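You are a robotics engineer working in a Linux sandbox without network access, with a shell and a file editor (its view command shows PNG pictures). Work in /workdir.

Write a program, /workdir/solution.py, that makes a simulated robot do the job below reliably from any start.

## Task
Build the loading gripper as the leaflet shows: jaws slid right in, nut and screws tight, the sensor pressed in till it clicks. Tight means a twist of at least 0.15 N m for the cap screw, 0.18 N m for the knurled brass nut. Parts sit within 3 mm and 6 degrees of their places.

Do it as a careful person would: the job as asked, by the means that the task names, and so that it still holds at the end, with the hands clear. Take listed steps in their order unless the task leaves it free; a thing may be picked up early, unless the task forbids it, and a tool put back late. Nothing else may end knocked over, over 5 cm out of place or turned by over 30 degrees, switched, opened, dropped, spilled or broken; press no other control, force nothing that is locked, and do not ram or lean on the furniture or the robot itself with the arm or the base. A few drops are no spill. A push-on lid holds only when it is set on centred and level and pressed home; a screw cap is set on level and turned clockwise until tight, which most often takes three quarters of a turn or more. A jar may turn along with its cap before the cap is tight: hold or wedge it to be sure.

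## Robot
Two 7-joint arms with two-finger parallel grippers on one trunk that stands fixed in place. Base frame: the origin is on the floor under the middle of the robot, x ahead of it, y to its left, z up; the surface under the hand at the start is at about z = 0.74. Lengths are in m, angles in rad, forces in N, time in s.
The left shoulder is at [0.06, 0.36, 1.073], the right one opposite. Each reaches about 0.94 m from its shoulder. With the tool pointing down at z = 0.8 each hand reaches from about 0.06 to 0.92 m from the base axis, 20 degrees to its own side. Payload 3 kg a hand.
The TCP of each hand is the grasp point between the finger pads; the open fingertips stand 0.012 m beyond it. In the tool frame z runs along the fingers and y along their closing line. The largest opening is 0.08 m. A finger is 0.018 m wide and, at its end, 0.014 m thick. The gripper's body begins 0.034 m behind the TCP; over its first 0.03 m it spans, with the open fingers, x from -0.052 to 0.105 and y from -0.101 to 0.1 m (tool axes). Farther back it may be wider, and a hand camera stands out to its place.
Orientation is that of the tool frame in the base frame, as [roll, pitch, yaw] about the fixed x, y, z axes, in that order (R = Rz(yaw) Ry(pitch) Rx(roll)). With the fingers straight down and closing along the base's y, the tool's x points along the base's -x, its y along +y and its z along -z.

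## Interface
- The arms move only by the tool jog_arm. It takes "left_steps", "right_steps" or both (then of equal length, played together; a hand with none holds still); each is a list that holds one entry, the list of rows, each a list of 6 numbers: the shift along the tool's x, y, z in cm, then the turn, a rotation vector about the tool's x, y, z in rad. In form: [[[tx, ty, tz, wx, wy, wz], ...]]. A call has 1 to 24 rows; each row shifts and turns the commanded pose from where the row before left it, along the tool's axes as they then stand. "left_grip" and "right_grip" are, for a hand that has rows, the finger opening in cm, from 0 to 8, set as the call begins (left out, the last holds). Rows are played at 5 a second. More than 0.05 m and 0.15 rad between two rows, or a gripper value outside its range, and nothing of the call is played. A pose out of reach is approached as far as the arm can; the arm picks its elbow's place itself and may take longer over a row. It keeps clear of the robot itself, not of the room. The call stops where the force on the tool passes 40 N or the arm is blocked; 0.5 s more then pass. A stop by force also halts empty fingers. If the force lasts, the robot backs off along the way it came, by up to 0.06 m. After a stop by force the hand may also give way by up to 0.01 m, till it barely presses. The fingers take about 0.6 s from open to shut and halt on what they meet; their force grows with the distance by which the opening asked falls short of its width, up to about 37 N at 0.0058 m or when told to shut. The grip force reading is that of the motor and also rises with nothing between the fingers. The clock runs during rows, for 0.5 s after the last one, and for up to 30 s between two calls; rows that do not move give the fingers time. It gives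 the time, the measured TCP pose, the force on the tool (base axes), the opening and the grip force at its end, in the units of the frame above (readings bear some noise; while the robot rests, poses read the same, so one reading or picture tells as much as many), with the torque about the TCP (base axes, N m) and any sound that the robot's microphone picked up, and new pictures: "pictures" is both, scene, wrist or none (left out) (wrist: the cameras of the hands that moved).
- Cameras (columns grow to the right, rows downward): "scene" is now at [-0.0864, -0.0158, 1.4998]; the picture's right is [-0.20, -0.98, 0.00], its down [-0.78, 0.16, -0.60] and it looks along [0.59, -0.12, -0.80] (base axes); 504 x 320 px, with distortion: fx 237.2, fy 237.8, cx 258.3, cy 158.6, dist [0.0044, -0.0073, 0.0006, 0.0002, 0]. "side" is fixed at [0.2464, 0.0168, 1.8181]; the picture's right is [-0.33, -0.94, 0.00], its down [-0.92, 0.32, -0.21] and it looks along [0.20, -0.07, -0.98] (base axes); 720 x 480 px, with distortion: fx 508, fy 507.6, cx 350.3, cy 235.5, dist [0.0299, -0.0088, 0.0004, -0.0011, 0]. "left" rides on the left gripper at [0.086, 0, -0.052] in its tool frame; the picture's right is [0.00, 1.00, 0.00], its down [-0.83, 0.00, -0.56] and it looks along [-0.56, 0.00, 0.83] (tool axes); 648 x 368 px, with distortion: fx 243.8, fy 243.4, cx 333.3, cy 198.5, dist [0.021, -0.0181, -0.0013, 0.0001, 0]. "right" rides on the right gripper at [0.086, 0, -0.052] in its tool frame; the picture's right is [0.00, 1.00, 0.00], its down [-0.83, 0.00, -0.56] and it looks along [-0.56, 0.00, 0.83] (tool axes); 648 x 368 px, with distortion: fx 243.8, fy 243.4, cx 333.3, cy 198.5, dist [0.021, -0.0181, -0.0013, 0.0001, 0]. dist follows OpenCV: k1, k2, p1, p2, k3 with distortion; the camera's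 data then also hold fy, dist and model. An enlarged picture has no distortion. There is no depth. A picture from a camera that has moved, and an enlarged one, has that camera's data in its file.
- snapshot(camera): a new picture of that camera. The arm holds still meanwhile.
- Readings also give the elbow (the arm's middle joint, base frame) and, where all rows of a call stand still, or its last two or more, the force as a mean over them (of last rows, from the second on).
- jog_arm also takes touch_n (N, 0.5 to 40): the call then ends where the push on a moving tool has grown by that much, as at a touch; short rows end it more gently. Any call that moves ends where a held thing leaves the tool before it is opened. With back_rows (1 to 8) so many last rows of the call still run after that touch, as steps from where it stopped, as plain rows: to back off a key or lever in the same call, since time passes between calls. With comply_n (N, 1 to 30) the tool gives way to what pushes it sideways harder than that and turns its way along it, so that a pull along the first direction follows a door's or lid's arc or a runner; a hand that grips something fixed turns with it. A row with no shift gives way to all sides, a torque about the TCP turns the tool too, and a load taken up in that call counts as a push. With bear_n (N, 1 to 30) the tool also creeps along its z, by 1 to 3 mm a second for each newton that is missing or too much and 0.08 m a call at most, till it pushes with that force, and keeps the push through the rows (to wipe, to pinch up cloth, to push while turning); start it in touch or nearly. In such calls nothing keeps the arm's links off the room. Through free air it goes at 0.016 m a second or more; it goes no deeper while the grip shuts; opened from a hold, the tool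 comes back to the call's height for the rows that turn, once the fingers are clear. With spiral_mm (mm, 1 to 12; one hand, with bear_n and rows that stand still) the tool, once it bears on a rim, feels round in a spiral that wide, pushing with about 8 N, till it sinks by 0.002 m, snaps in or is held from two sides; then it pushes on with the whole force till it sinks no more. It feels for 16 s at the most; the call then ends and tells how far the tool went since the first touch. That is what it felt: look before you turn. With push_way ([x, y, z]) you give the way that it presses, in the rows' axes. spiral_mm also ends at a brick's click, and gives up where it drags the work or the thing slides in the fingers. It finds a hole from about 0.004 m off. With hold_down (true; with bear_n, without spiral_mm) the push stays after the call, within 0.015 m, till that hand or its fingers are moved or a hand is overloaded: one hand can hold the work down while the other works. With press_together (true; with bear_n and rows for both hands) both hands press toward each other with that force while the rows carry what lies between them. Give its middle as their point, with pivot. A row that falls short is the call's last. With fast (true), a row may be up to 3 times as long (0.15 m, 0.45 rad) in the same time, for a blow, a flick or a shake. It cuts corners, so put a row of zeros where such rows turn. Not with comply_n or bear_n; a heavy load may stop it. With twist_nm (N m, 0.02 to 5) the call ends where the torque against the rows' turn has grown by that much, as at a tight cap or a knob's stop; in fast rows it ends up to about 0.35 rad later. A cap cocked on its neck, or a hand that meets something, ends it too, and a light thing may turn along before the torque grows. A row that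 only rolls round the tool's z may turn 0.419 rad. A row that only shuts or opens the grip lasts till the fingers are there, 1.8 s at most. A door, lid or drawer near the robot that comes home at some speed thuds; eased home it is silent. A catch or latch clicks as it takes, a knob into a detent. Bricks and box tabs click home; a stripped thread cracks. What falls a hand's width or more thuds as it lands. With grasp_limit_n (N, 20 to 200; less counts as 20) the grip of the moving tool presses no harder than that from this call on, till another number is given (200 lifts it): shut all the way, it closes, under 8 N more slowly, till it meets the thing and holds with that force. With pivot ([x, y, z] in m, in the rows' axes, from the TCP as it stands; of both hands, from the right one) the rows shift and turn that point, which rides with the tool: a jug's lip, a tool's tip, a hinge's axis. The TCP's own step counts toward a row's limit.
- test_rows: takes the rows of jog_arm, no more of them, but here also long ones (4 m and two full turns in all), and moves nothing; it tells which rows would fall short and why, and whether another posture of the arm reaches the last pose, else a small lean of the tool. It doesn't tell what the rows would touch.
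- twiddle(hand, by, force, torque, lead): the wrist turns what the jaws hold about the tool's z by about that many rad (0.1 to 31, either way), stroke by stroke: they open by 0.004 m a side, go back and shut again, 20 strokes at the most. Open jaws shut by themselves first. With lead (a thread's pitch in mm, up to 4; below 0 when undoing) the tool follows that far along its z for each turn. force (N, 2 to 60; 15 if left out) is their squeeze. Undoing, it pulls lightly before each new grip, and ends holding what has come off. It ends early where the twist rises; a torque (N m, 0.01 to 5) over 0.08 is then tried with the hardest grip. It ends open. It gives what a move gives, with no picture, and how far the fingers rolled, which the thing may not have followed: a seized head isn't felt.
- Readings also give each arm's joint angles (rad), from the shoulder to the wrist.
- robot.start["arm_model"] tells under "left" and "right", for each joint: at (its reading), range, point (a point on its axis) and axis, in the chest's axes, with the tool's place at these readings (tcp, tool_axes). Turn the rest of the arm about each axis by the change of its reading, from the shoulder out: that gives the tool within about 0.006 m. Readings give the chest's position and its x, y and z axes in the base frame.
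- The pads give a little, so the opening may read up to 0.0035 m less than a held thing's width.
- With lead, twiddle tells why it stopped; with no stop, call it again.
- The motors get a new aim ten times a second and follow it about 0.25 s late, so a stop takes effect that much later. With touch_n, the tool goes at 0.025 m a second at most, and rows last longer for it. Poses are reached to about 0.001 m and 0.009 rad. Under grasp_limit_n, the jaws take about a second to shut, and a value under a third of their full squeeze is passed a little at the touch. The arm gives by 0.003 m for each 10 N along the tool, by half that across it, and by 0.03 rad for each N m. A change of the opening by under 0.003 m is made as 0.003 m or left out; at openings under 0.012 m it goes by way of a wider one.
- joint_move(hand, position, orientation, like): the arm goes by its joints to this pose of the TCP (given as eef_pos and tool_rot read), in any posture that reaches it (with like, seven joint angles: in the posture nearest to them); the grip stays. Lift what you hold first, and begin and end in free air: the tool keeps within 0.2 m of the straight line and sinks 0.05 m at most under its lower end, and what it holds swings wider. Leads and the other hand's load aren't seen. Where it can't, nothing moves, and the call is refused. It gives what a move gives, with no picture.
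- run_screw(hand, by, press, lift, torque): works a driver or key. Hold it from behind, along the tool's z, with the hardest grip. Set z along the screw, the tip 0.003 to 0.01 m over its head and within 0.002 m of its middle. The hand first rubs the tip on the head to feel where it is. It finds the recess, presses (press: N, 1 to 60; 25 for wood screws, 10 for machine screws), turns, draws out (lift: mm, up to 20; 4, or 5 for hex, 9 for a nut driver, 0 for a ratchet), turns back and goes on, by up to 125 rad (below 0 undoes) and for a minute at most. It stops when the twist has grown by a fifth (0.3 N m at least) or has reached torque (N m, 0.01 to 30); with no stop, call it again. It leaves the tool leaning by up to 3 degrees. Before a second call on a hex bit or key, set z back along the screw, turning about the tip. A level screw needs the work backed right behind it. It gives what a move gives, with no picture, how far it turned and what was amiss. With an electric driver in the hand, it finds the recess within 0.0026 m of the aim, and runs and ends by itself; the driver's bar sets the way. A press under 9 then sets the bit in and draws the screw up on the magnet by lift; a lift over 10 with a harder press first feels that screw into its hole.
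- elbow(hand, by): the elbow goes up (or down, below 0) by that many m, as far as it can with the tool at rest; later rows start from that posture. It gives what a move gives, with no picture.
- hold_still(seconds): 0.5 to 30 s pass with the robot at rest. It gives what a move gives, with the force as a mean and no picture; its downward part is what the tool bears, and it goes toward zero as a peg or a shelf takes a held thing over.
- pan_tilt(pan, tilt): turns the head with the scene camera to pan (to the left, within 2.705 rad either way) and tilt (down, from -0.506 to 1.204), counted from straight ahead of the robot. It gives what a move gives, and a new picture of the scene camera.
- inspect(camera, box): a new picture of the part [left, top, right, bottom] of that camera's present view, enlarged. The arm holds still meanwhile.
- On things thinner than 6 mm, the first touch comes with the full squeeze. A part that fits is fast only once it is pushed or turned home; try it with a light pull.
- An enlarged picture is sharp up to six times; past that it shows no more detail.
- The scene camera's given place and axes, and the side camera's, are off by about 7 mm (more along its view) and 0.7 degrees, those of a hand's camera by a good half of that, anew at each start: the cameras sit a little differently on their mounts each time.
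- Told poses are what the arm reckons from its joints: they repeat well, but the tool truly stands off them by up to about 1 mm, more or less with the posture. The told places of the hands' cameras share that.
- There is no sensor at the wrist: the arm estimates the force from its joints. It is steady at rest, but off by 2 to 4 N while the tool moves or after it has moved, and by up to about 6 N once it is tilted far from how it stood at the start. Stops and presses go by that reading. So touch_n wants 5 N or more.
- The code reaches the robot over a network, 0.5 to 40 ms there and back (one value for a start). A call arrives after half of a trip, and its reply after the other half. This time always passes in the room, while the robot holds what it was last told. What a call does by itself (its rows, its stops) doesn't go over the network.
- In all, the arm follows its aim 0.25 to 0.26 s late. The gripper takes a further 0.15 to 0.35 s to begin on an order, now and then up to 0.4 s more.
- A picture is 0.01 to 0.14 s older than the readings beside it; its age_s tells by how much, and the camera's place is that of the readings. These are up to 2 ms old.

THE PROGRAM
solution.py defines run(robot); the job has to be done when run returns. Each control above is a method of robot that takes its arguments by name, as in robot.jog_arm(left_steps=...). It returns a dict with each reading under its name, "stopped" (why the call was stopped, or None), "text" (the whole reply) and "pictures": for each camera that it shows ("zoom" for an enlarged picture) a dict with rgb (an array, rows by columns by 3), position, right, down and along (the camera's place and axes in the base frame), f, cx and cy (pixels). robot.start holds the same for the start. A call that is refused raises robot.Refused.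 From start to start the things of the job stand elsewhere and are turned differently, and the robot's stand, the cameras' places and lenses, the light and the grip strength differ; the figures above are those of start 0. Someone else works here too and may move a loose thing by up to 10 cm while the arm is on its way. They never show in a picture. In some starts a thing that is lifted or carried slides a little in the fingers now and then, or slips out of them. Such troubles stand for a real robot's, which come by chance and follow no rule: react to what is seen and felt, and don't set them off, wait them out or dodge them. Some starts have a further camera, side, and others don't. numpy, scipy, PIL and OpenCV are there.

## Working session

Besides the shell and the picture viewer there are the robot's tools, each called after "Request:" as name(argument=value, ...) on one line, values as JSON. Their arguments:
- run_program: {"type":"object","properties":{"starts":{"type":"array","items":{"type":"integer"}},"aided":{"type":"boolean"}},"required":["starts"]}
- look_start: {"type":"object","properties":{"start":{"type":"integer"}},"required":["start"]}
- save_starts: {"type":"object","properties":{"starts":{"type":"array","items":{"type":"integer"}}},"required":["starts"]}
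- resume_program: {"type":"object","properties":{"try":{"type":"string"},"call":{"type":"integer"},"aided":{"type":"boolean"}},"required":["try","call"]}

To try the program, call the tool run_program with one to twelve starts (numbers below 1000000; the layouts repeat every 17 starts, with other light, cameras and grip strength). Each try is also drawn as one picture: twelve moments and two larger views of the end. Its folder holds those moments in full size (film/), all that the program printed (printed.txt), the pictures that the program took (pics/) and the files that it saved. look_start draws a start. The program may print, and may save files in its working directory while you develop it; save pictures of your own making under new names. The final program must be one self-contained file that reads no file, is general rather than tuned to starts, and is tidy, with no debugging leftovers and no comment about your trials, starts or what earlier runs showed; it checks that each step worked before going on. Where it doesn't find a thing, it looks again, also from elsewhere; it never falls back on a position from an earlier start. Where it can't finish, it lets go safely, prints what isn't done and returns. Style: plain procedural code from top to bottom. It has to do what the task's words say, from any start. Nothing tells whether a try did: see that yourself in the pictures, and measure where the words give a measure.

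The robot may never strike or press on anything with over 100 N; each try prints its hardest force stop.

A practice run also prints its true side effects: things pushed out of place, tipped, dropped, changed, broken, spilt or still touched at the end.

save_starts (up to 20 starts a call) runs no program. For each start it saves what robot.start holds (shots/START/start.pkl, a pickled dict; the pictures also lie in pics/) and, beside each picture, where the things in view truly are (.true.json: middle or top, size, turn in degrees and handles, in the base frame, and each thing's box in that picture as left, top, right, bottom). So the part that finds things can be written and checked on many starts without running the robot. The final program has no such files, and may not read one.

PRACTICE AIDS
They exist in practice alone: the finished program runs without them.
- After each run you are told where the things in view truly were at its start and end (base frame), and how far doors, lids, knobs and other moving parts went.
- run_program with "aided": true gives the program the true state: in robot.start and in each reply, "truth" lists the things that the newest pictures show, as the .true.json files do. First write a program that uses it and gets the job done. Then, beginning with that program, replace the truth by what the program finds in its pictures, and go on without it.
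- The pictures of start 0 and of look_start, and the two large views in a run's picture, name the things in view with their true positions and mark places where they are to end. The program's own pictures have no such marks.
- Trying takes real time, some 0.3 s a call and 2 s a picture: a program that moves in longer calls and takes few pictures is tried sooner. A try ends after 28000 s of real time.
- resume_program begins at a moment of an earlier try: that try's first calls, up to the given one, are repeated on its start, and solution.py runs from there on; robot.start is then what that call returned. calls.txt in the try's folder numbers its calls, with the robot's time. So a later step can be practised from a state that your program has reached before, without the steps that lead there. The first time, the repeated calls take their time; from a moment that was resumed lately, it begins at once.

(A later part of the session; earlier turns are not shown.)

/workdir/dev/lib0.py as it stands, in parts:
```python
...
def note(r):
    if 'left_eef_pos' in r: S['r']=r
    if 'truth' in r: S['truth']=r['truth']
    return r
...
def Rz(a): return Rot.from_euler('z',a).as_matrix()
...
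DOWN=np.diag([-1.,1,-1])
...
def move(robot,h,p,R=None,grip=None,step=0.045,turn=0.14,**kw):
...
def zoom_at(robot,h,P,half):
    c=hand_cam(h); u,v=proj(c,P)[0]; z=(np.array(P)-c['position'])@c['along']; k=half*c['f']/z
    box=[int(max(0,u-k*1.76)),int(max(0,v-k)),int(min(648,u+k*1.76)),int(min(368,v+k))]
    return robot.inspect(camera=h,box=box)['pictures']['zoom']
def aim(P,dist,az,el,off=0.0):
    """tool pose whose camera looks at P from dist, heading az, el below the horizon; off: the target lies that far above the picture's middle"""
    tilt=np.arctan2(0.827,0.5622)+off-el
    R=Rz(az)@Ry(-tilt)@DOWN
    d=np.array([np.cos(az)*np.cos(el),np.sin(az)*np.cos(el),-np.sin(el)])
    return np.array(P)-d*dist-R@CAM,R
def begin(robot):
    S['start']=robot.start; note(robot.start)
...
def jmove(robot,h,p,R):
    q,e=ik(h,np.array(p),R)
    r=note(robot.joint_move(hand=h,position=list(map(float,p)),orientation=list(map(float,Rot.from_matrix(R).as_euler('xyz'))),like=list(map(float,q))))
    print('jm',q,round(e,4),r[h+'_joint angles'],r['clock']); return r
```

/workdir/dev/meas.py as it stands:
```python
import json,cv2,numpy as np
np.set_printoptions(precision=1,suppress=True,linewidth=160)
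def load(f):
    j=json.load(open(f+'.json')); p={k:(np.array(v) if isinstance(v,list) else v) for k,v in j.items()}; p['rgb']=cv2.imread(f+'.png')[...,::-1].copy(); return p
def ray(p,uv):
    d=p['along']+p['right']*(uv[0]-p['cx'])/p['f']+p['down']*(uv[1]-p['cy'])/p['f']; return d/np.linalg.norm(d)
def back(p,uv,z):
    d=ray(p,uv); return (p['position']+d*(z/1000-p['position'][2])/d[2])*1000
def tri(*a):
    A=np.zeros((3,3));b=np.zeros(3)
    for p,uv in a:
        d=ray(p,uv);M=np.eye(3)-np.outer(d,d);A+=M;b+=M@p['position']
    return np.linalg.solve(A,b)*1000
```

View /workdir/v/a.png

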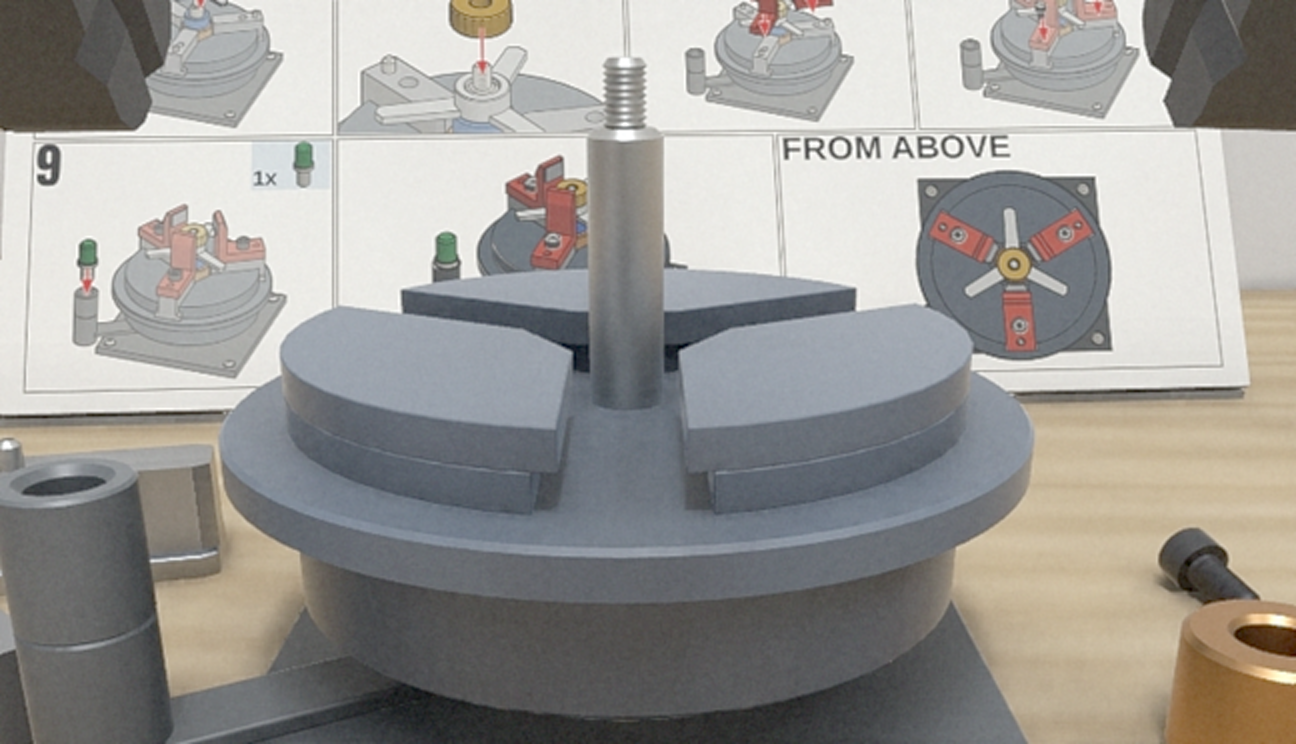

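```bash
cd /workdir; python3 - <<'E'
import sys;sys.path.insert(0,'dev')
from meas import *
L=lambda n:load(f'runs/005_start0/pics/{n:03d}_zoom')
a,b,c,d,e=[L(n) for n in(4,8,11,15,18)]
F=lambda u,v:(647.5-u/2+0.25-0.5,371.5-v/2+0.25-0.5)
p1=tri((a,(316,63)),(c,F(692,428)));print('slot top corner',p1)
p2=tri((a,(352,63)),(c,F(557,428)));print('slot top corner',p2)
def onx(p,uv,x):
    d=ray(p,uv); return (p['position']+d*(x/1000-p['position'][0])/d[0])*1000
x=p1[0]
for uv in [(692,428),(692,472),(714,472),(714,514),(557,428),(557,472),(534,472),(534,514)]: print(uv,onx(c,F(*uv),x))
for uv in [(625,548),(625,556),(625,603)]: print(uv,onx(c,F(*uv),558.7-77))
for uv in [(589,135),(662,135),(603,100),(646,100),(625,127)]: print(uv,onx(c,F(*uv),558.7))
print('jaw')
j,k,l=[L(n) for n in(46,50,53)]
s=648/520
G=lambda u,v,cx,cy:((u-cx*520)*s,(v-cy*299)*s)
c0=np.array([513,163,0]);R=lambda a:np.array([[np.cos(a),np.sin(a),0],[-np.sin(a),np.cos(a),0],[0,0,1]])
Rj=R(np.radians(-36))
print('pin',Rj@(tri((j,G(1244,222,2,0)),(k,G(256,548,0,1)),(l,G(693,504,1,1)))-c0))
h=tri((j,G(1278,171,2,0)),(k,G(256,499,0,1)),(l,G(750,481,1,1)));print('hole',Rj@(h-c0))
for uv in [(1197,219),(1260,264),(1335,40),(1385,75),(1384,93),(1317,47),(1261,171),(1296,171)]: print(uv,Rj@(back(j,G(*uv,2,0),h[2])-c0))
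def onp(p,uv,Rm,c0,ax,val):
    d=Rm@ray(p,uv);o=Rm@(p['position']*1000-c0); return o+d*(val-o[ax])/d[ax]
for uv in [(668,358),(668,377),(868,376),(884,381)]: print(uv,onp(l,G(*uv,1,1),Rj,c0,1,-13))
for uv in [(662,459),(876,460),(670,386)]: print(uv,onp(l,G(*uv,1,1),Rj,c0,1,-9))
print('finger')
j,k,l=[L(n) for n in(57,60,64)]
c0=np.array([441,242,0]);Rj=R(np.radians(-120))
h1=tri((j,G(1234,412,2,1)),(k,G(186,697,0,2)),(l,G(773,648,1,2)));h2=tri((j,G(1278,437,2,1)),(k,G(237,697,0,2)),(l,G(773,682,1,2)))
print(Rj@(h1-c0),Rj@(h2-c0))
for uv in [(1232,363),(1191,436),(1355,433),(1316,506),(1220,412),(1249,412),(1260,437),(1297,437)]: print(uv,Rj@(back(j,G(*uv,2,1),h1[2])-c0))
for uv in [(158,641),(157,668),(303,669),(339,641),(311,775),(330,810),(352,810),(349,757),(355,757),(358,812)]: print(uv,onp(k,G(*uv,0,2),Rj,c0,1,-11),onp(k,G(*uv,0,2),Rj,c0,1,11))
E
```

```text
slot top corner [494.7 -82.1 807.8]
slot top corner [494.6 -63.3 807.9]
(692, 428) [494.7 -82.9 807.8]
(692, 472) [494.7 -83.  801.2]
(714, 472) [494.7 -86.1 801.2]
(714, 514) [494.7 -86.2 794.7]
(557, 428) [494.7 -63.8 807.8]
(557, 472) [494.7 -63.6 801.2]
(534, 472) [494.7 -60.3 801.2]
(534, 514) [494.7 -60.1 794.8]
(625, 548) [481.7 -73.5 794.8]
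(625, 556) [481.7 -73.5 793.6]
(625, 603) [481.7 -73.4 786.6]
(589, 135) [558.7 -66.4 842.1]
(662, 135) [558.7 -79.4 842.1]
(603, 100) [558.7 -69.  848.1]
(646, 100) [558.7 -76.6 848.1]
(625, 127) [558.7 -72.8 843.5]
jaw
pin [ 18.8  -0.9 772. ]
hole [  6.1  -1.  766. ]
(1197, 219) [ 25.1 -10.1 766. ]
(1260, 264) [ 24.9   7.4 766. ]
(1335, 40) [-26.3  -8.7 766. ]
(1385, 75) [-26.5   5.2 766. ]
(1384, 93) [-23.1   7.4 766. ]
(1317, 47) [-22.6 -11.1 766. ]
(1261, 171) [  7.7  -4.8 766. ]
(1296, 171) [  3.    1.6 766. ]
(668, 358) [ 26.7 -13.  739.9]
(668, 377) [ 26.2 -13.  745.8]
(868, 376) [-20.5 -13.  745.3]
(884, 381) [-24.1 -13.  746.7]
(662, 459) [ 26.3  -9.  766. ]
(876, 460) [-21.4  -9.  766.1]
(670, 386) [ 26.2  -9.  745.2]
finger
[ 18.3   0.9 748.9] [  5.4   0.9 748.7]
(1232, 363) [ 25.2 -10.3 748.9]
(1191, 436) [ 25.   11.  748.9]
(1355, 433) [-10.7 -10.4 748.9]
(1316, 506) [-11.4  10.5 748.9]
(1220, 412) [ 21.6   2.  748.9]
(1249, 412) [ 15.3  -1.7 748.9]
(1260, 437) [  9.7   2.5 748.9]
(1297, 437) [  1.5  -2.2 748.9]
(158, 641) [ 24.9 -11.  740.2] [ 28.2  11.  720.7]
(157, 668) [ 24.5 -11.  749. ] [ 27.7  11.  730.5]
(303, 669) [-10.7 -11.  749. ] [-12.1  11.  730.6]
(339, 641) [-19.9 -11.  739.9] [-22.4  11.  720.3]
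(311, 775) [-11.7 -11.  779.4] [-13.1  11.  764.9]
(330, 810) [-15.4 -11.  788.2] [-17.4  11.  774.8]
(352, 810) [-20.1 -11.  788.2] [-22.7  11.  774.8]
(349, 757) [-20.3 -11.  774.5] [-22.9  11.  759.4]
(355, 757) [-21.6 -11.  774.5] [-24.4  11.  759.4]
(358, 812) [-21.4 -11.  788.6] [-24.1  11.  775.3]
```

```bash
mkdir -p /workdir/src; cd /workdir; cat > src/10_geometry.py <<'E'
import cv2
import numpy as np
from scipy.optimize import least_squares
from scipy.spatial import ConvexHull, cKDTree
from scipy.spatial.transform import Rotation

MM = 0.001
DEG = np.pi / 180
X, Y, Z = np.eye(3)


# ---------------------------------------------------------------- poses (4 x 4 matrices)

def shift(x=0.0, y=0.0, z=0.0):
    pose = np.eye(4)
    pose[:3, 3] = x, y, z
    return pose


def turn(rotvec):
    pose = np.eye(4)
    pose[:3, :3] = cv2.Rodrigues(np.array(rotvec, float))[0]
    return pose


def nudge(six):
    """Pose made of a shift and a rotation vector."""
    return shift(*six[:3]) @ turn(six[3:])


def inv(pose):
    out = np.eye(4)
    out[:3, :3] = pose[:3, :3].T
    out[:3, 3] = -pose[:3, :3].T @ pose[:3, 3]
    return out


def rotvec(pose):
    return Rotation.from_matrix(pose[:3, :3]).as_rotvec()


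def gap(a, b):
    """Shift and rotation vector that lead from a to b, in a's axes."""
    step = inv(a) @ b
    return np.r_[step[:3, 3], rotvec(step)]


def apply(pose, points):
    return np.asarray(points) @ pose[:3, :3].T + pose[:3, 3]


def unit(v):
    return v / (np.linalg.norm(v, axis=-1, keepdims=True) + 1e-12)


def heading(pose):
    return np.arctan2(pose[1, 0], pose[0, 0])


def wrap(angle, period=2 * np.pi):
    return (angle + period / 2) % period - period / 2


def placed(pose, point):
    """The same orientation at another place."""
    out = pose.copy()
    out[:3, 3] = point
    return out
E
cat > src/20_shapes.py <<'E'


# ---------------------------------------------------------------- shapes of the things (given in mm)
# A shape holds sample points on its sharp edges, rows for the outlines of its round faces,
# and convex solids with their colours.

def new_shape(step=1.0):
    return {'step': step, 'edges': [], 'rounds': [], 'solids': []}


def add_line(shape, a, b):
    a, b = np.array(a, float), np.array(b, float)
    n = max(1, int(np.linalg.norm(b - a) / shape['step']))
    for s in (np.arange(n) + 0.5) / n:
        shape['edges'].append(np.r_[(a + s * (b - a)) * MM, unit(b - a)])


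def add_path(shape, points, closed=True):
    points = list(points)
    for a, b in zip(points, points[1:] + points[:1] if closed else points[1:]):
        add_line(shape, a, b)


def add_circle(shape, r, z, x=0.0, y=0.0, step=None):
    n = max(16, int(2 * np.pi * r / (step or shape['step'])))
    for a in np.arange(n) * 2 * np.pi / n:
        c, s = np.cos(a), np.sin(a)
        shape['edges'].append(np.array([(x + r * c) * MM, (y + r * s) * MM, z * MM, -s, c, 0]))


def add_solid(shape, points, colour):
    points = np.array(points, float) * MM
    hull = ConvexHull(points)
    planes = np.unique(np.round(hull.equations, 6), axis=0)
    shape['solids'].append({'points': points[hull.vertices], 'planes': planes, 'colour': colour})


def add_box(shape, xs, ys, zs, colour):
    add_solid(shape, [(x, y, z) for x in xs for y in ys for z in zs], colour)


def add_prism(shape, low, high, colour):
    """Convex prism between two outlines, with all its edges."""
    add_path(shape, low)
    add_path(shape, high)
    for a, b in zip(low, high):
        add_line(shape, a, b)
    add_solid(shape, list(low) + list(high), colour)


def add_round(shape, profile, colour, x=0.0, y=0.0, rims=None):
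    """Convex turned piece from (radius, height) pairs, bottom first; rims picks its sharp circles."""
    for i in range(len(profile)) if rims is None else rims:
        add_circle(shape, *profile[i], x, y)
    for (r0, z0), (r1, z1) in zip(profile, profile[1:]):
        normal = unit(np.array([z1 - z0, r0 - r1], float))
        n = int((z1 - z0) / shape['step'])
        for s in (np.arange(n) + 0.5) / max(n, 1):
            shape['rounds'].append(np.r_[np.array([x, y, z0 + s * (z1 - z0), r0 + s * (r1 - r0)]) * MM, normal])
    around = np.arange(20) * np.pi / 10
    add_solid(shape, [(x + r * np.cos(a), y + r * np.sin(a), z) for r, z in profile for a in around], colour)


def level(outline, z):
    return [(x, y, z) for x, y in outline]


def spun(outline, angle):
    c, s = np.cos(angle), np.sin(angle)
    return [(c * x - s * y, s * x + c * y) for x, y in outline]


def finish(shape):
    shape['edges'] = np.array(shape['edges']).reshape(-1, 6)
    shape['rounds'] = np.array(shape['rounds']).reshape(-1, 6)
    shape['corners'] = np.vstack([solid['points'] for solid in shape['solids']])
    shape['middle'] = (shape['corners'].min(0) + shape['corners'].max(0)) / 2
    shape['radius'] = np.linalg.norm(shape['corners'] - shape['middle'], axis=1).max()
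    return shape
E
cat > src/30_fit.py <<'E'


# ---------------------------------------------------------------- fitting a shape to a picture

def project(view, points):
    local = apply(inv(view['camera']), points)
    return local[..., :2] / np.maximum(local[..., 2:], 1e-3) * view['f'] + view['centre']


def sight(view, pixels, height):
    """Where the rays through these pixels meet the level plane at this height."""
    pixels = np.asarray(pixels, float)
    rays = np.concatenate([(pixels - view['centre']) / view['f'], np.ones(pixels.shape[:-1] + (1,))], -1)
    rays = rays @ view['camera'][:3, :3].T
    eye = view['camera'][:3, 3]
    return eye + rays * (height - eye[2]) / np.minimum(rays[..., 2:], -1e-3)


def hidden(points, eye, shape, grow):
    """Which points the shape, grown by that much, hides from the eye (all in the shape's axes)."""
    out = np.zeros(len(points), bool)
    rays = eye - points
    aside = np.linalg.norm(np.cross(shape['middle'] - points, unit(rays)), axis=1)
    near = np.flatnonzero(aside < shape['radius'] + abs(grow))
    for solid in shape['solids'] if len(near) else ():
        normals, offsets = solid['planes'][:, :3], solid['planes'][:, 3] - grow
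        outside = points[near] @ normals.T + offsets
        slope = rays[near] @ normals.T
        cross = -outside / np.where(np.abs(slope) < 1e-12, 1e-12, slope)
        enter = np.where(slope < 0, cross, 0).max(1)
        leave = np.where(slope >= 0, cross, 1).min(1)
        out[near[np.maximum(enter, 0) < np.minimum(leave, 1)]] = True
    return out


def seen_edges(view, shape, pose, others=()):
    """Points and tangents, in the shape's axes, of the edges and outlines that this view shows."""
    eye = apply(inv(pose), view['camera'][:3, 3])
    edges = [shape['edges']]
    x, y, z, r, out, up = shape['rounds'].T
    cosine = (r - up * (eye[2] - z) / out) / (np.hypot(eye[0] - x, eye[1] - y) + 1e-9)
    for side in (-1, 1):
        a = np.arctan2(eye[1] - y, eye[0] - x) + side * np.arccos(np.clip(cosine, -1, 1))
        rows = np.c_[x + r * np.cos(a), y + r * np.sin(a), z, -up * np.cos(a), -up * np.sin(a), out]
        edges.append(rows[np.abs(cosine) < 0.97])
    edges = np.vstack(edges)
    world = apply(pose, edges[:, :3])
    pixels = project(view, world)
    keep = (pixels > 4).all(1) & (pixels < np.array(view['rgb'].shape[1::-1]) - 5).all(1)
    keep &= np.abs(np.sum(unit(eye - edges[:, :3]) * edges[:, 3:], axis=1)) < 0.97
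    keep[keep] = ~hidden(edges[keep, :3], eye, shape, -0.12 * MM)
    for other, at in others:
        back = inv(at)
        keep[keep] = ~hidden(apply(back, world[keep]), apply(back, view['camera'][:3, 3]), other, 0.4 * MM)
    return edges[keep, :3], edges[keep, 3:]


def find_edges(view, pose, points, tangents, reach):
    """For each edge point its pixel, its normal, and the offsets and strengths of the picture's edges near it."""
    pixels = project(view, apply(pose, points))
    along = unit(project(view, apply(pose, points + 1e-4 * tangents)) - pixels)
    normals = along[:, ::-1] * [1, -1]
    steps = np.arange(-int(reach) - 2, int(reach) + 3)
    profile = 0
    for side in (-1.5, 0, 1.5):
        at = ((pixels + side * along)[:, None] + steps[:, None] * normals[:, None]).astype(np.float32)
        profile = profile + cv2.remap(view['smooth'], at, None, cv2.INTER_LINEAR, borderMode=cv2.BORDER_REPLICATE) / 3
    slope = np.linalg.norm(profile[:, 2:] - profile[:, :-2], axis=2) / 2
    left, middle, right = slope[:, :-2], slope[:, 1:-1], slope[:, 2:]
    peaks = np.where((middle > left) & (middle >= right) & (middle > view['noise']), middle, 0)
    offsets = steps[2:-2] + 0.5 * (left - right) / np.minimum(left - 2 * middle + right, -1e-6)
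    best = np.argsort(-peaks, axis=1)[:, :4]
    return pixels, normals, np.take_along_axis(offsets, best, 1), np.take_along_axis(peaks, best, 1) / view['noise']


def choose_edges(misses, strengths, spread):
    """Picks a picture edge for each point: its miss in pixels and a weight."""
    weights = np.minimum(strengths / 4, 1) * (1 + 0.15 * np.log(np.maximum(strengths, 1)))
    weights = weights * np.exp(-0.5 * np.minimum((misses / spread) ** 2, 60))
    pick = weights.argmax(1)[:, None]
    return np.take_along_axis(misses, pick, 1)[:, 0], np.take_along_axis(weights, pick, 1)[:, 0]


def fit_pose(view, shape, pose, sigmas, others=(), reach=3 * MM, axes=None):
    """Moves the pose till the shape's edges lie on the picture's.

    sigmas say how far it may shift and turn along the given axes (its own if left out).
    Returns the pose and the share of the shape's edges that were found."""
    axes = pose if axes is None else axes
    held, change, sigmas = inv(axes) @ pose, np.zeros(6), np.array(sigmas, float)
    scale = view['f'] / np.linalg.norm(view['camera'][:3, 3] - apply(pose, shape['middle']))
    width, share = max(reach * scale, 3.0), 0.0
    while True:
        points, tangents = seen_edges(view, shape, pose, others)
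        if len(points) < 12:
            return pose, 0.0
        pixels, normals, offsets, strengths = find_edges(view, pose, points, tangents, width)
        last = width <= 3.0
        for spread in (1.3, 1.0, 1.0) if last else np.geomspace(width / 1.5, max(width / 4, 1.3), 4):
            now = np.sum((project(view, apply(pose, points)) - pixels) * normals, axis=1)
            misses, weights = choose_edges(offsets - now[:, None], strengths, spread)
            slopes = np.array([np.sum((project(view, apply(axes @ nudge(change + d) @ held, points)) - pixels) * normals,
                                      axis=1) - now for d in np.eye(6) * 1e-5]).T / 1e-5 * sigmas
            trust = weights / (4 * spread ** 2)
            change += sigmas * np.linalg.solve(slopes.T @ (slopes * trust[:, None]) + np.eye(6),
                                               slopes.T @ (misses * trust) - change / sigmas)
            pose = axes @ nudge(change) @ held
            share = np.mean((np.abs(misses) < 1.5) & (weights > 0.1))
        if last:
            return pose, share
        width = max(width / 2.2, 3.0)


def make_view(picture, correction=np.eye(4)):
    camera = np.eye(4)
    camera[:3] = np.c_[picture['right'], picture['down'], picture['along'], picture['position']]
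    camera[:3, :3] = Rotation.from_matrix(camera[:3, :3]).as_matrix()
    smooth = cv2.GaussianBlur(np.float32(255 * (picture['rgb'] / 255) ** 0.8), (0, 0), 0.8)
    grain = np.median(np.linalg.norm(smooth[:, 2:] - smooth[:, :-2], axis=2)) / 2
    return {'rgb': picture['rgb'], 'smooth': smooth, 'noise': max(1.0, 1.6 * grain), 'told': camera,
            'camera': camera @ correction, 'f': picture['f'], 'centre': np.array([picture['cx'], picture['cy']])}
E
cat > dev/dims.py <<'E'
import sys,json
for f in ('10_geometry','20_shapes','30_fit'): exec(open(f'/workdir/src/{f}.py').read())
from meas import load
np.set_printoptions(precision=2,suppress=True,linewidth=160)
def body(D):
    s=new_shape(2.0)
    add_round(s,[(D['rb'],8),(D['rb'],D['z0'])],'dark',rims=[])
    add_round(s,[(D['R'],D['z0']+D['c']),(D['R'],D['zf']-D['c']),(D['R']-D['c'],D['zf'])],'slate',rims=[0,1])
    add_round(s,[(D['rp'],D['zf']),(D['rp'],D['zs']-1),(D['rp']-1,D['zs'])],'steel',rims=[1])
    add_round(s,[(D['rt'],D['zs']),(D['rt'],D['zt']-1),(D['rt']-1,D['zt'])],'steel',rims=[2])
    for k in range(3):
        for w,z0,z1,rs in ((D['w0'],D['zf'],D['z1'],D['rs0']),(D['w1'],D['z1'],D['z2'],D['rs'])):
            a=np.arcsin(w/rs)
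            arc=[(rs*np.cos(t),rs*np.sin(t)) for t in np.linspace(a,120*DEG-a,25)]
            xi=D['xi'] if w==D['w1'] else D['xi0']
            out=spun([(xi,w)]+arc+spun([(xi,-w)],120*DEG),k*120*DEG)
            add_solid(s,level(out,z0)+level(out,z1),'slate')
            add_path(s,level(out,z0))
            if w==D['w1']: add_path(s,level(out,z1))
            for i in(0,1,-2,-1): add_line(s,out[i]+(z0,),out[i]+(z1,))
    return finish(s)
DB=dict(rb=66,z0=46,c=0.8,R=77,zf=54.7,rp=6.6,zs=103,rt=3.9,zt=114.6,w0=13.2,w1=9.5,z1=61.2,z2=67.8,rs=64.5,rs0=64.5,xi=19,xi0=19)
def draw(view,shape,pose,others=(),z=2):
    im=cv2.resize((255*(view['rgb'][...,::-1]/255)**0.7).astype(np.uint8),None,fx=z,fy=z,interpolation=cv2.INTER_CUBIC)
    p,t=seen_edges(view,shape,pose,others)
    if len(p):
        px,n,o,s=find_edges(view,pose,p,t,3); m,w=choose_edges(o,s,1.0)
        for (u,v),mm,ww in zip(px,m,w):
            cv2.circle(im,(int(((u+.5)*z-.5)*16),int(((v+.5)*z-.5)*16)),16,(0,255,0) if abs(mm)<1.5 and ww>.1 else (255,0,255),-1,cv2.LINE_AA,4)
    return im
def matches(view,shape,pose,reach=3,spread=1.5):
    p,t=seen_edges(view,shape,pose)
    px,n,o,s=find_edges(view,pose,p,t,reach); m,w=choose_edges(o,s,spread); k=w>.15
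    return p[k],t[k],(px+m[:,None]*n)[k],n[k],w[k]
def fit_dims(fn,D,views,poses,fixed=(),iters=4,sig=[3*MM]*3+[2*DEG]*3,reach=(5,4,3,3,3,3)):
    keys=[k for k in D if k not in fixed]
    for it in range(iters):
        sh=fn(D); A=[];b=[]; var=[]
        for k in keys:
            D2=dict(D);D2[k]+=0.05;var.append(fn(D2))
        sha=[]
        for i,v in enumerate(views):
            poses[i],share=fit_pose(v,sh,poses[i],sig,reach=(3 if it==0 else 1)*MM); sha.append(share)
            p,t,q,n,w=matches(v,sh,poses[i],reach[it],reach[it]/2)
            base=project(v,apply(poses[i],p)); J=np.zeros((len(p),len(keys)+6*len(views)))
            for j,s2 in enumerate(var):
                p2,t2=seen_edges(v,s2,poses[i]); d,idx=cKDTree(np.c_[p2,t2*.003]).query(np.c_[p,t*.003])
                dp=p2[idx]-p; dp-=t2[idx]*np.sum(dp*t2[idx],1)[:,None]; dp[np.linalg.norm(dp,axis=1)>0.12*MM]=0
                J[:,j]=np.sum((project(v,apply(poses[i],p+dp))-base)*n,1)/0.05
            for j in range(6):
                J[:,len(keys)+6*i+j]=np.sum((project(v,apply(poses[i]@nudge(np.eye(6)[j]*1e-5),p))-base)*n,1)/1e-5*(MM if j<3 else DEG)
            A.append(J*np.sqrt(w)[:,None]);b.append(np.sum((q-base)*n,1)*np.sqrt(w))
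        A=np.vstack(A);b=np.concatenate(b);H=A.T@A+np.eye(A.shape[1])*1.0
        x=np.linalg.solve(H,A.T@b)
        for k,d in zip(keys,x): D[k]+=d
        for i in range(len(views)): poses[i]=poses[i]@nudge(x[len(keys)+6*i:][:6]*([MM]*3+[DEG]*3))
    sd=np.sqrt(np.diag(np.linalg.inv(H)))
    print(' '.join(f'{k}={D[k]:.2f}({s:.2f})' for k,s in zip(keys,sd)),'rms',np.sqrt(np.mean(b**2)).round(2),'share',np.round(sha,2))
    return D,poses
V=lambda r,n:make_view(load(f'/workdir/runs/{r}/pics/{n:03d}_zoom'))
def save(ims,cols,W=None):
    if W: ims=[cv2.resize(i,(W,i.shape[0]*W//i.shape[1]),interpolation=cv2.INTER_AREA) for i in ims]
    H=max(i.shape[0] for i in ims); ims=[cv2.copyMakeBorder(i,0,H-i.shape[0],0,0,0) for i in ims]
    while len(ims)%cols: ims.append(np.zeros_like(ims[0]))
    cv2.imwrite('/workdir/v/a.png',np.vstack([np.hstack(ims[i:i+cols]) for i in range(0,len(ims),cols)]))
if __name__=='__main__':
    vs=[V('005_start0',n) for n in(4,8,11,15,18)]
    print([v['noise'] for v in vs])
    P=[shift(.5587,-.0728,.74)@turn([0,0,np.pi])]*5
    D,P=fit_dims(body,DB,vs,P,fixed=('c','zf','R'),iters=6)
    for p in P: print(p[:3,3]*1000,rotvec(turn([0,0,np.pi])@p)/DEG)
    save([draw(v,body(D),p)[:,200:1200] for v,p in list(zip(vs,P))[:3:2]],2,800)
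E
cd dev; time python3 dims.py
```

```text
[np.float32(1.4631008), np.float32(1.6571327), np.float32(1.7520379), np.float32(1.6888627), np.float32(1.8312718)]
rb=66.86(0.10) z0=45.96(0.03) rp=7.03(0.02) zs=105.74(0.06) rt=3.70(0.05) zt=115.55(0.06) w0=13.88(0.05) w1=9.65(0.02) z1=61.85(0.03) z2=68.85(0.02) rs=64.74(0.02) rs0=64.58(0.03) xi=17.51(0.08) xi0=21.06(0.24) rms 0.53 share [0.96 0.94 0.93 0.97 0.93]
[557.2  -71.87 733.12] [-0.26 -0.51  0.45]
[562.42 -72.19 734.31] [-0.01 -0.23  0.09]
[565.03 -72.7  736.55] [ 0.02 -0.22  0.14]
[563.61 -66.61 736.74] [ 0.19 -0.13  0.11]
[562.51 -68.13 735.07] [ 0.24 -0.13  0.03]
real	0m5.691s
user	0m6.172s
sys	0m0.168s
```

View /workdir/v/a.png

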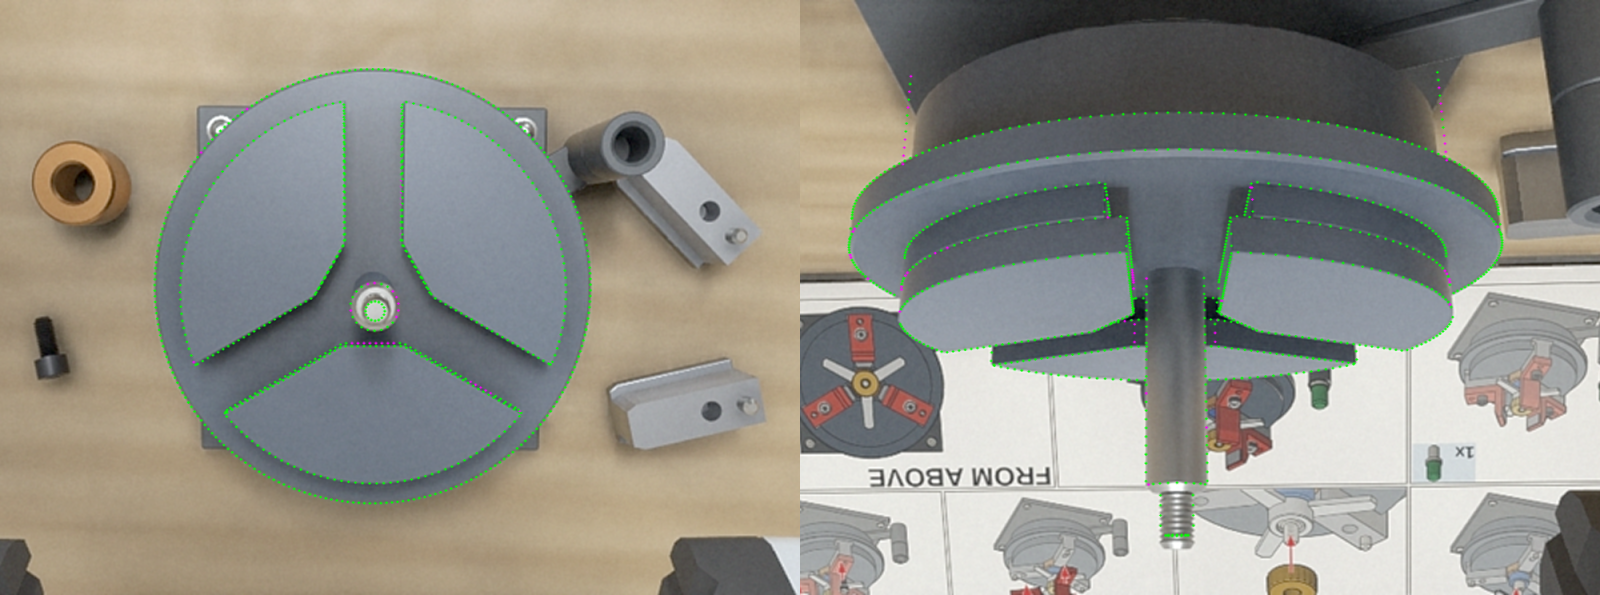

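```bash
cd /workdir; cat > dev/e1.py <<'E'
def look(robot,h,P,dist,az,el,half,tag,off=0.1,j=False):
    p,R=aim(P,dist,np.radians(az),np.radians(el),-off)
    if j: jmove(robot,h,p,R)
    else: move(robot,h,p,R)
    note(robot.hold_still(seconds=0.5))
    z=zoom_at(robot,h,P,half); keep(h,z,tag)
def run(robot):
    begin(robot)
    B=[0.559,-0.073,0.81]
    for h,o,sg in(('right','left',1),('left','right',-1)):
        jmove(robot,o,[0.45,0.5*sg,1.08],DOWN)
        jmove(robot,h,[0.55,-0.08,1.05],DOWN)
        for dist,az,el in[(0.3,0,60),(0.19,0,60),(0.22,0,90),(0.22,0,35),(0.22,-50,60),(0.22,50,60),(0.2,50,35),(0.22,90,60),(0.22,90,85),(0.22,135,60),(0.22,180,60)]:
            look(robot,h,B,dist,az*sg,el,0.07,'body')
        move(robot,h,[0.5,-0.08,1.05],Rz(sg*np.radians(90))@DOWN)
        jmove(robot,h,[0.42,-0.1*sg,1.0],DOWN)
        for g in(0.08,0.04,0.016):
            note(robot.jog_arm(**{h+'_steps':[[[0]*6]*4],h+'_grip':g*100}))
            z=zoom_at(robot,h,pose(h)[0],g/2*0.6+0.012); keep(h,z,'pads')
        note(robot.jog_arm(**{h+'_steps':[[[0]*6]*4],h+'_grip':8}))
E
cat dev/lib0.py dev/e1.py > solution.py
```

```text
(no output)
```

Request:
run_program(starts=[0])

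```text
start 0: the program ran to its end; ended at 98 s after 88 calls; force stops 0; side effects: none; picture: runs/008_start0/film.png
truly, at the start (base frame, m): base jaw middle [0.61, 0.056, 0.757], turned 103.0 degrees; gripper finger middle [0.346, 0.01, 0.765], turned -73.0 degrees; base jaw middle [0.527, 0.054, 0.757], turned 45.0 degrees; gripper finger middle [0.441, 0.242, 0.765], turned -120.0 degrees; base jaw middle [0.513, 0.163, 0.757], turned -36.0 degrees; gripper finger middle [0.522, 0.292, 0.765], turned -138.0 degrees; bronze ring middle [0.522, -0.184, 0.752], turned 47.0 degrees; blue buffer middle [0.384, 0.171, 0.747], turned -87.0 degrees; pusher star middle [0.42, -0.188, 0.747], turned -148.0 degrees; cap screw middle [0.588, -0.203, 0.745], turned 140.0 degrees; cap screw middle [0.414, -0.303, 0.745], turned 37.0 degrees; cap screw middle [0.562, -0.339, 0.745], turned 153.0 degrees; knurled brass nut middle [0.442, -0.463, 0.746], turned 117.0 degrees; green sensor middle [0.565, -0.5, 0.749], turned 10.0 degrees; cross-handled hex key middle [0.652, -0.345, 0.798], turned -83.0 degrees; screw rack middle [0.51, -0.34, 0.754], turned -90.0 degrees
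truly, at the end (base frame, m): base jaw middle [0.61, 0.056, 0.757], turned 103.0 degrees; gripper finger middle [0.346, 0.01, 0.765], turned -73.0 degrees; base jaw middle [0.527, 0.054, 0.757], turned 45.0 degrees; gripper finger middle [0.441, 0.242, 0.765], turned -120.0 degrees; base jaw middle [0.513, 0.163, 0.757], turned -36.0 degrees; gripper finger middle [0.522, 0.292, 0.765], turned -138.0 degrees; bronze ring middle [0.522, -0.184, 0.752], turned 47.0 degrees; blue buffer middle [0.384, 0.171, 0.747], turned -87.0 degrees; pusher star middle [0.42, -0.188, 0.747], turned -148.0 degrees; cap screw middle [0.588, -0.203, 0.745], turned 140.0 degrees; cap screw middle [0.414, -0.303, 0.745], turned 37.0 degrees; cap screw middle [0.562, -0.339, 0.745], turned 153.0 degrees; knurled brass nut middle [0.442, -0.463, 0.746], turned 117.0 degrees; green sensor middle [0.565, -0.5, 0.749], turned 10.0 degrees; cross-handled hex key middle [0.652, -0.345, 0.798], turned -83.0 degrees; screw rack middle [0.51, -0.34, 0.754], turned -90.0 degrees
jm [-0.3448 -0.4126  0.      2.4751 -0.      1.0791 -0.3449] 0.0 [-0.332, -0.414, -0.014, 2.477, 0.0, 1.077, -0.347] 2.1
jm [0.5189 0.0696 0.     2.0384 0.0001 1.0338 0.5191] 0.0 [0.506, 0.072, 0.016, 2.035, -0.003, 1.038, 0.524] 3.7
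jm [ 0.6253 -0.2134 -0.      2.5077  0.      0.8474  0.6254] 0.0 [0.611, -0.213, 0.017, 2.506, 0.0, 0.85, 0.628] 39.6
jm [-0.3447 -0.4122 -0.      2.475   0.0001  1.079  -0.3446] 0.0 [-0.339, -0.414, -0.007, 2.475, -0.002, 1.08, -0.342] 49.0
jm [ 0.7317  0.3534 -0.      1.6441 -0.      1.1441  0.7316] 0.0 [0.714, 0.354, 0.021, 1.644, -0.01, 1.147, 0.738] 52.2
jm [ 0.6256 -0.2139  0.      2.508  -0.      0.8475  0.6254] 0.0 [0.616, -0.213, 0.009, 2.508, 0.003, 0.846, 0.621] 91.1
```

```bash
cd /workdir/dev; cat > ba.py <<'E'
from dims import *
import pickle
SH=pickle.load(open('/workdir/runs/008_start0/shots.pkl','rb'))
def toolpose(r,h):
    T=np.eye(4);T[:3,:3]=Rotation.from_euler('xyz',r[h+'_tool_rot']).as_matrix();T[:3,3]=r[h+'_eef_pos'];return T
k=75/77
D=dict(rb=63,z0=46.2,c=0.8,R=75,zf=54.7,rp=6.8,zs=104.3,rt=3.9,zt=116.5,w0=13.5,w1=9.4,z1=61.7,z2=68.5,rs=63,rs0=62.9,xi=17.3,xi0=20)
S=[s for s in SH if s['tag']=='body']
vs=[make_view(s['pic']) for s in S]
P=[]
for v in vs:
    p,sh=fit_pose(v,body(D),shift(.5587,-.0728,.74)@turn([0,0,np.pi]),[4*MM]*3+[1*DEG]*3,reach=6*MM);P.append(p)
D,P=fit_dims(body,D,vs,P,fixed=('c','zf','R','rb'),iters=3)
pickle.dump((D,P),open('/workdir/v/bodyfit.pkl','wb'))
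for h in('right','left'):
  idx=[i for i,s in enumerate(S) if s['hand']==h]
  for src in('cam','tool'):
    M0=inv(toolpose(S[idx[0]]['r'],h))@vs[idx[0]]['told']
    base=[vs[i]['told'] if src=='cam' else toolpose(S[i]['r'],h)@M0 for i in idx]
    rel=[inv(vs[i]['camera'])@P[i]@shift(0,0,.07) for i in idx]
    def res(x,w=0.1):
        B=shift(.5587,-.0728,.81)@nudge(x[:6])@turn([0,0,np.pi]); o=[]
        for b,r in zip(base,rel):
            r=placed(r,r[:3,3]*(1+x[12])); g=gap(B,b@nudge(x[6:12])@r); o.append(np.r_[g[:3],g[3:]*w])
        return np.concatenate(o)*1000
    x=least_squares(res,np.zeros(13),x_scale=1e-3).x; r=res(x,1).reshape(-1,6)
    print(h,src,'body',x[:6]*1000,'cam',x[6:12]*1000,'scale',x[12].round(4),'rms',np.sqrt((r**2).mean(0)))
    print(r.T[:3])
E
time python3 ba.py
```

```text
z0=46.45(0.07) rp=6.91(0.01) zs=104.55(0.04) rt=3.98(0.01) zt=117.01(0.04) w0=13.54(0.03) w1=9.47(0.01) z1=61.66(0.03) z2=68.60(0.02) rs=63.06(0.01) rs0=62.98(0.01) xi=17.06(0.02) xi0=20.32(0.19) rms 0.57 share [0.91 0.94 0.98 0.95 0.91 0.89 0.92 0.92 0.97 0.92 0.94 0.92 0.91 0.99 0.94 0.9  0.91 0.93 0.91 0.97 0.93 0.95]
right cam body [0.79 2.09 0.91 0.65 0.79 0.36] cam [ 2.17  0.95 -3.41 -5.52 -2.04  2.18] scale 0.0133 rms [0.14 0.13 0.14 0.79 0.97 1.28]
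[[ 0.23  0.02  0.1  -0.21 -0.03 -0.24  0.09 -0.1   0.08  0.15 -0.08]
 [-0.17 -0.21  0.06  0.15 -0.04 -0.07  0.23  0.15 -0.01 -0.1  -0.  ]
 [-0.04 -0.03 -0.14 -0.13 -0.09  0.15  0.22  0.1  -0.23  0.    0.17]]
right tool body [ 1.04  2.95  0.96  0.29  0.77 -0.24] cam [ 2.84  1.12 -3.45 -5.72 -1.96  2.42] scale 0.0137 rms [0.15 0.12 0.11 0.69 0.77 1.4 ]
[[ 0.22 -0.17 -0.03 -0.11  0.01 -0.28 -0.05  0.09  0.19  0.13  0.01]
 [ 0.01 -0.09  0.06 -0.13 -0.11  0.05  0.16  0.21  0.12 -0.19 -0.08]
 [-0.07  0.18 -0.12 -0.12  0.08  0.05 -0.02  0.08 -0.09 -0.12  0.16]]
left cam body [ 1.19  3.02  2.11 -0.19  0.69  0.64] cam [ 1.55  0.87 -3.77 -1.86 -0.03  6.67] scale 0.0116 rms [0.14 0.16 0.15 0.79 1.01 2.  ]
[[ 0.    0.19  0.14 -0.04  0.13 -0.08 -0.16 -0.16  0.18 -0.23  0.03]
 [ 0.15  0.14  0.16 -0.27 -0.04 -0.03  0.05 -0.12  0.22 -0.   -0.26]
 [ 0.07  0.2  -0.19  0.06  0.1   0.07 -0.07 -0.03 -0.3   0.21 -0.12]]
left tool body [ 1.03  2.19  1.97 -0.52  0.53  0.96] cam [ 0.76  0.33 -4.97 -2.28  0.27  7.06] scale 0.0158 rms [0.17 0.17 0.13 0.68 1.1  2.32]
[[ 0.09  0.27  0.04  0.03  0.17 -0.28 -0.28 -0.    0.1  -0.16  0.04]
 [ 0.02  0.19  0.31 -0.1  -0.05  0.09 -0.24  0.06  0.03  0.05 -0.34]
 [ 0.06  0.05 -0.01  0.1  -0.04  0.14  0.16 -0.05 -0.19  0.06 -0.28]]
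real	0m9.438s
user	0m9.619s
sys	0m0.289s
```

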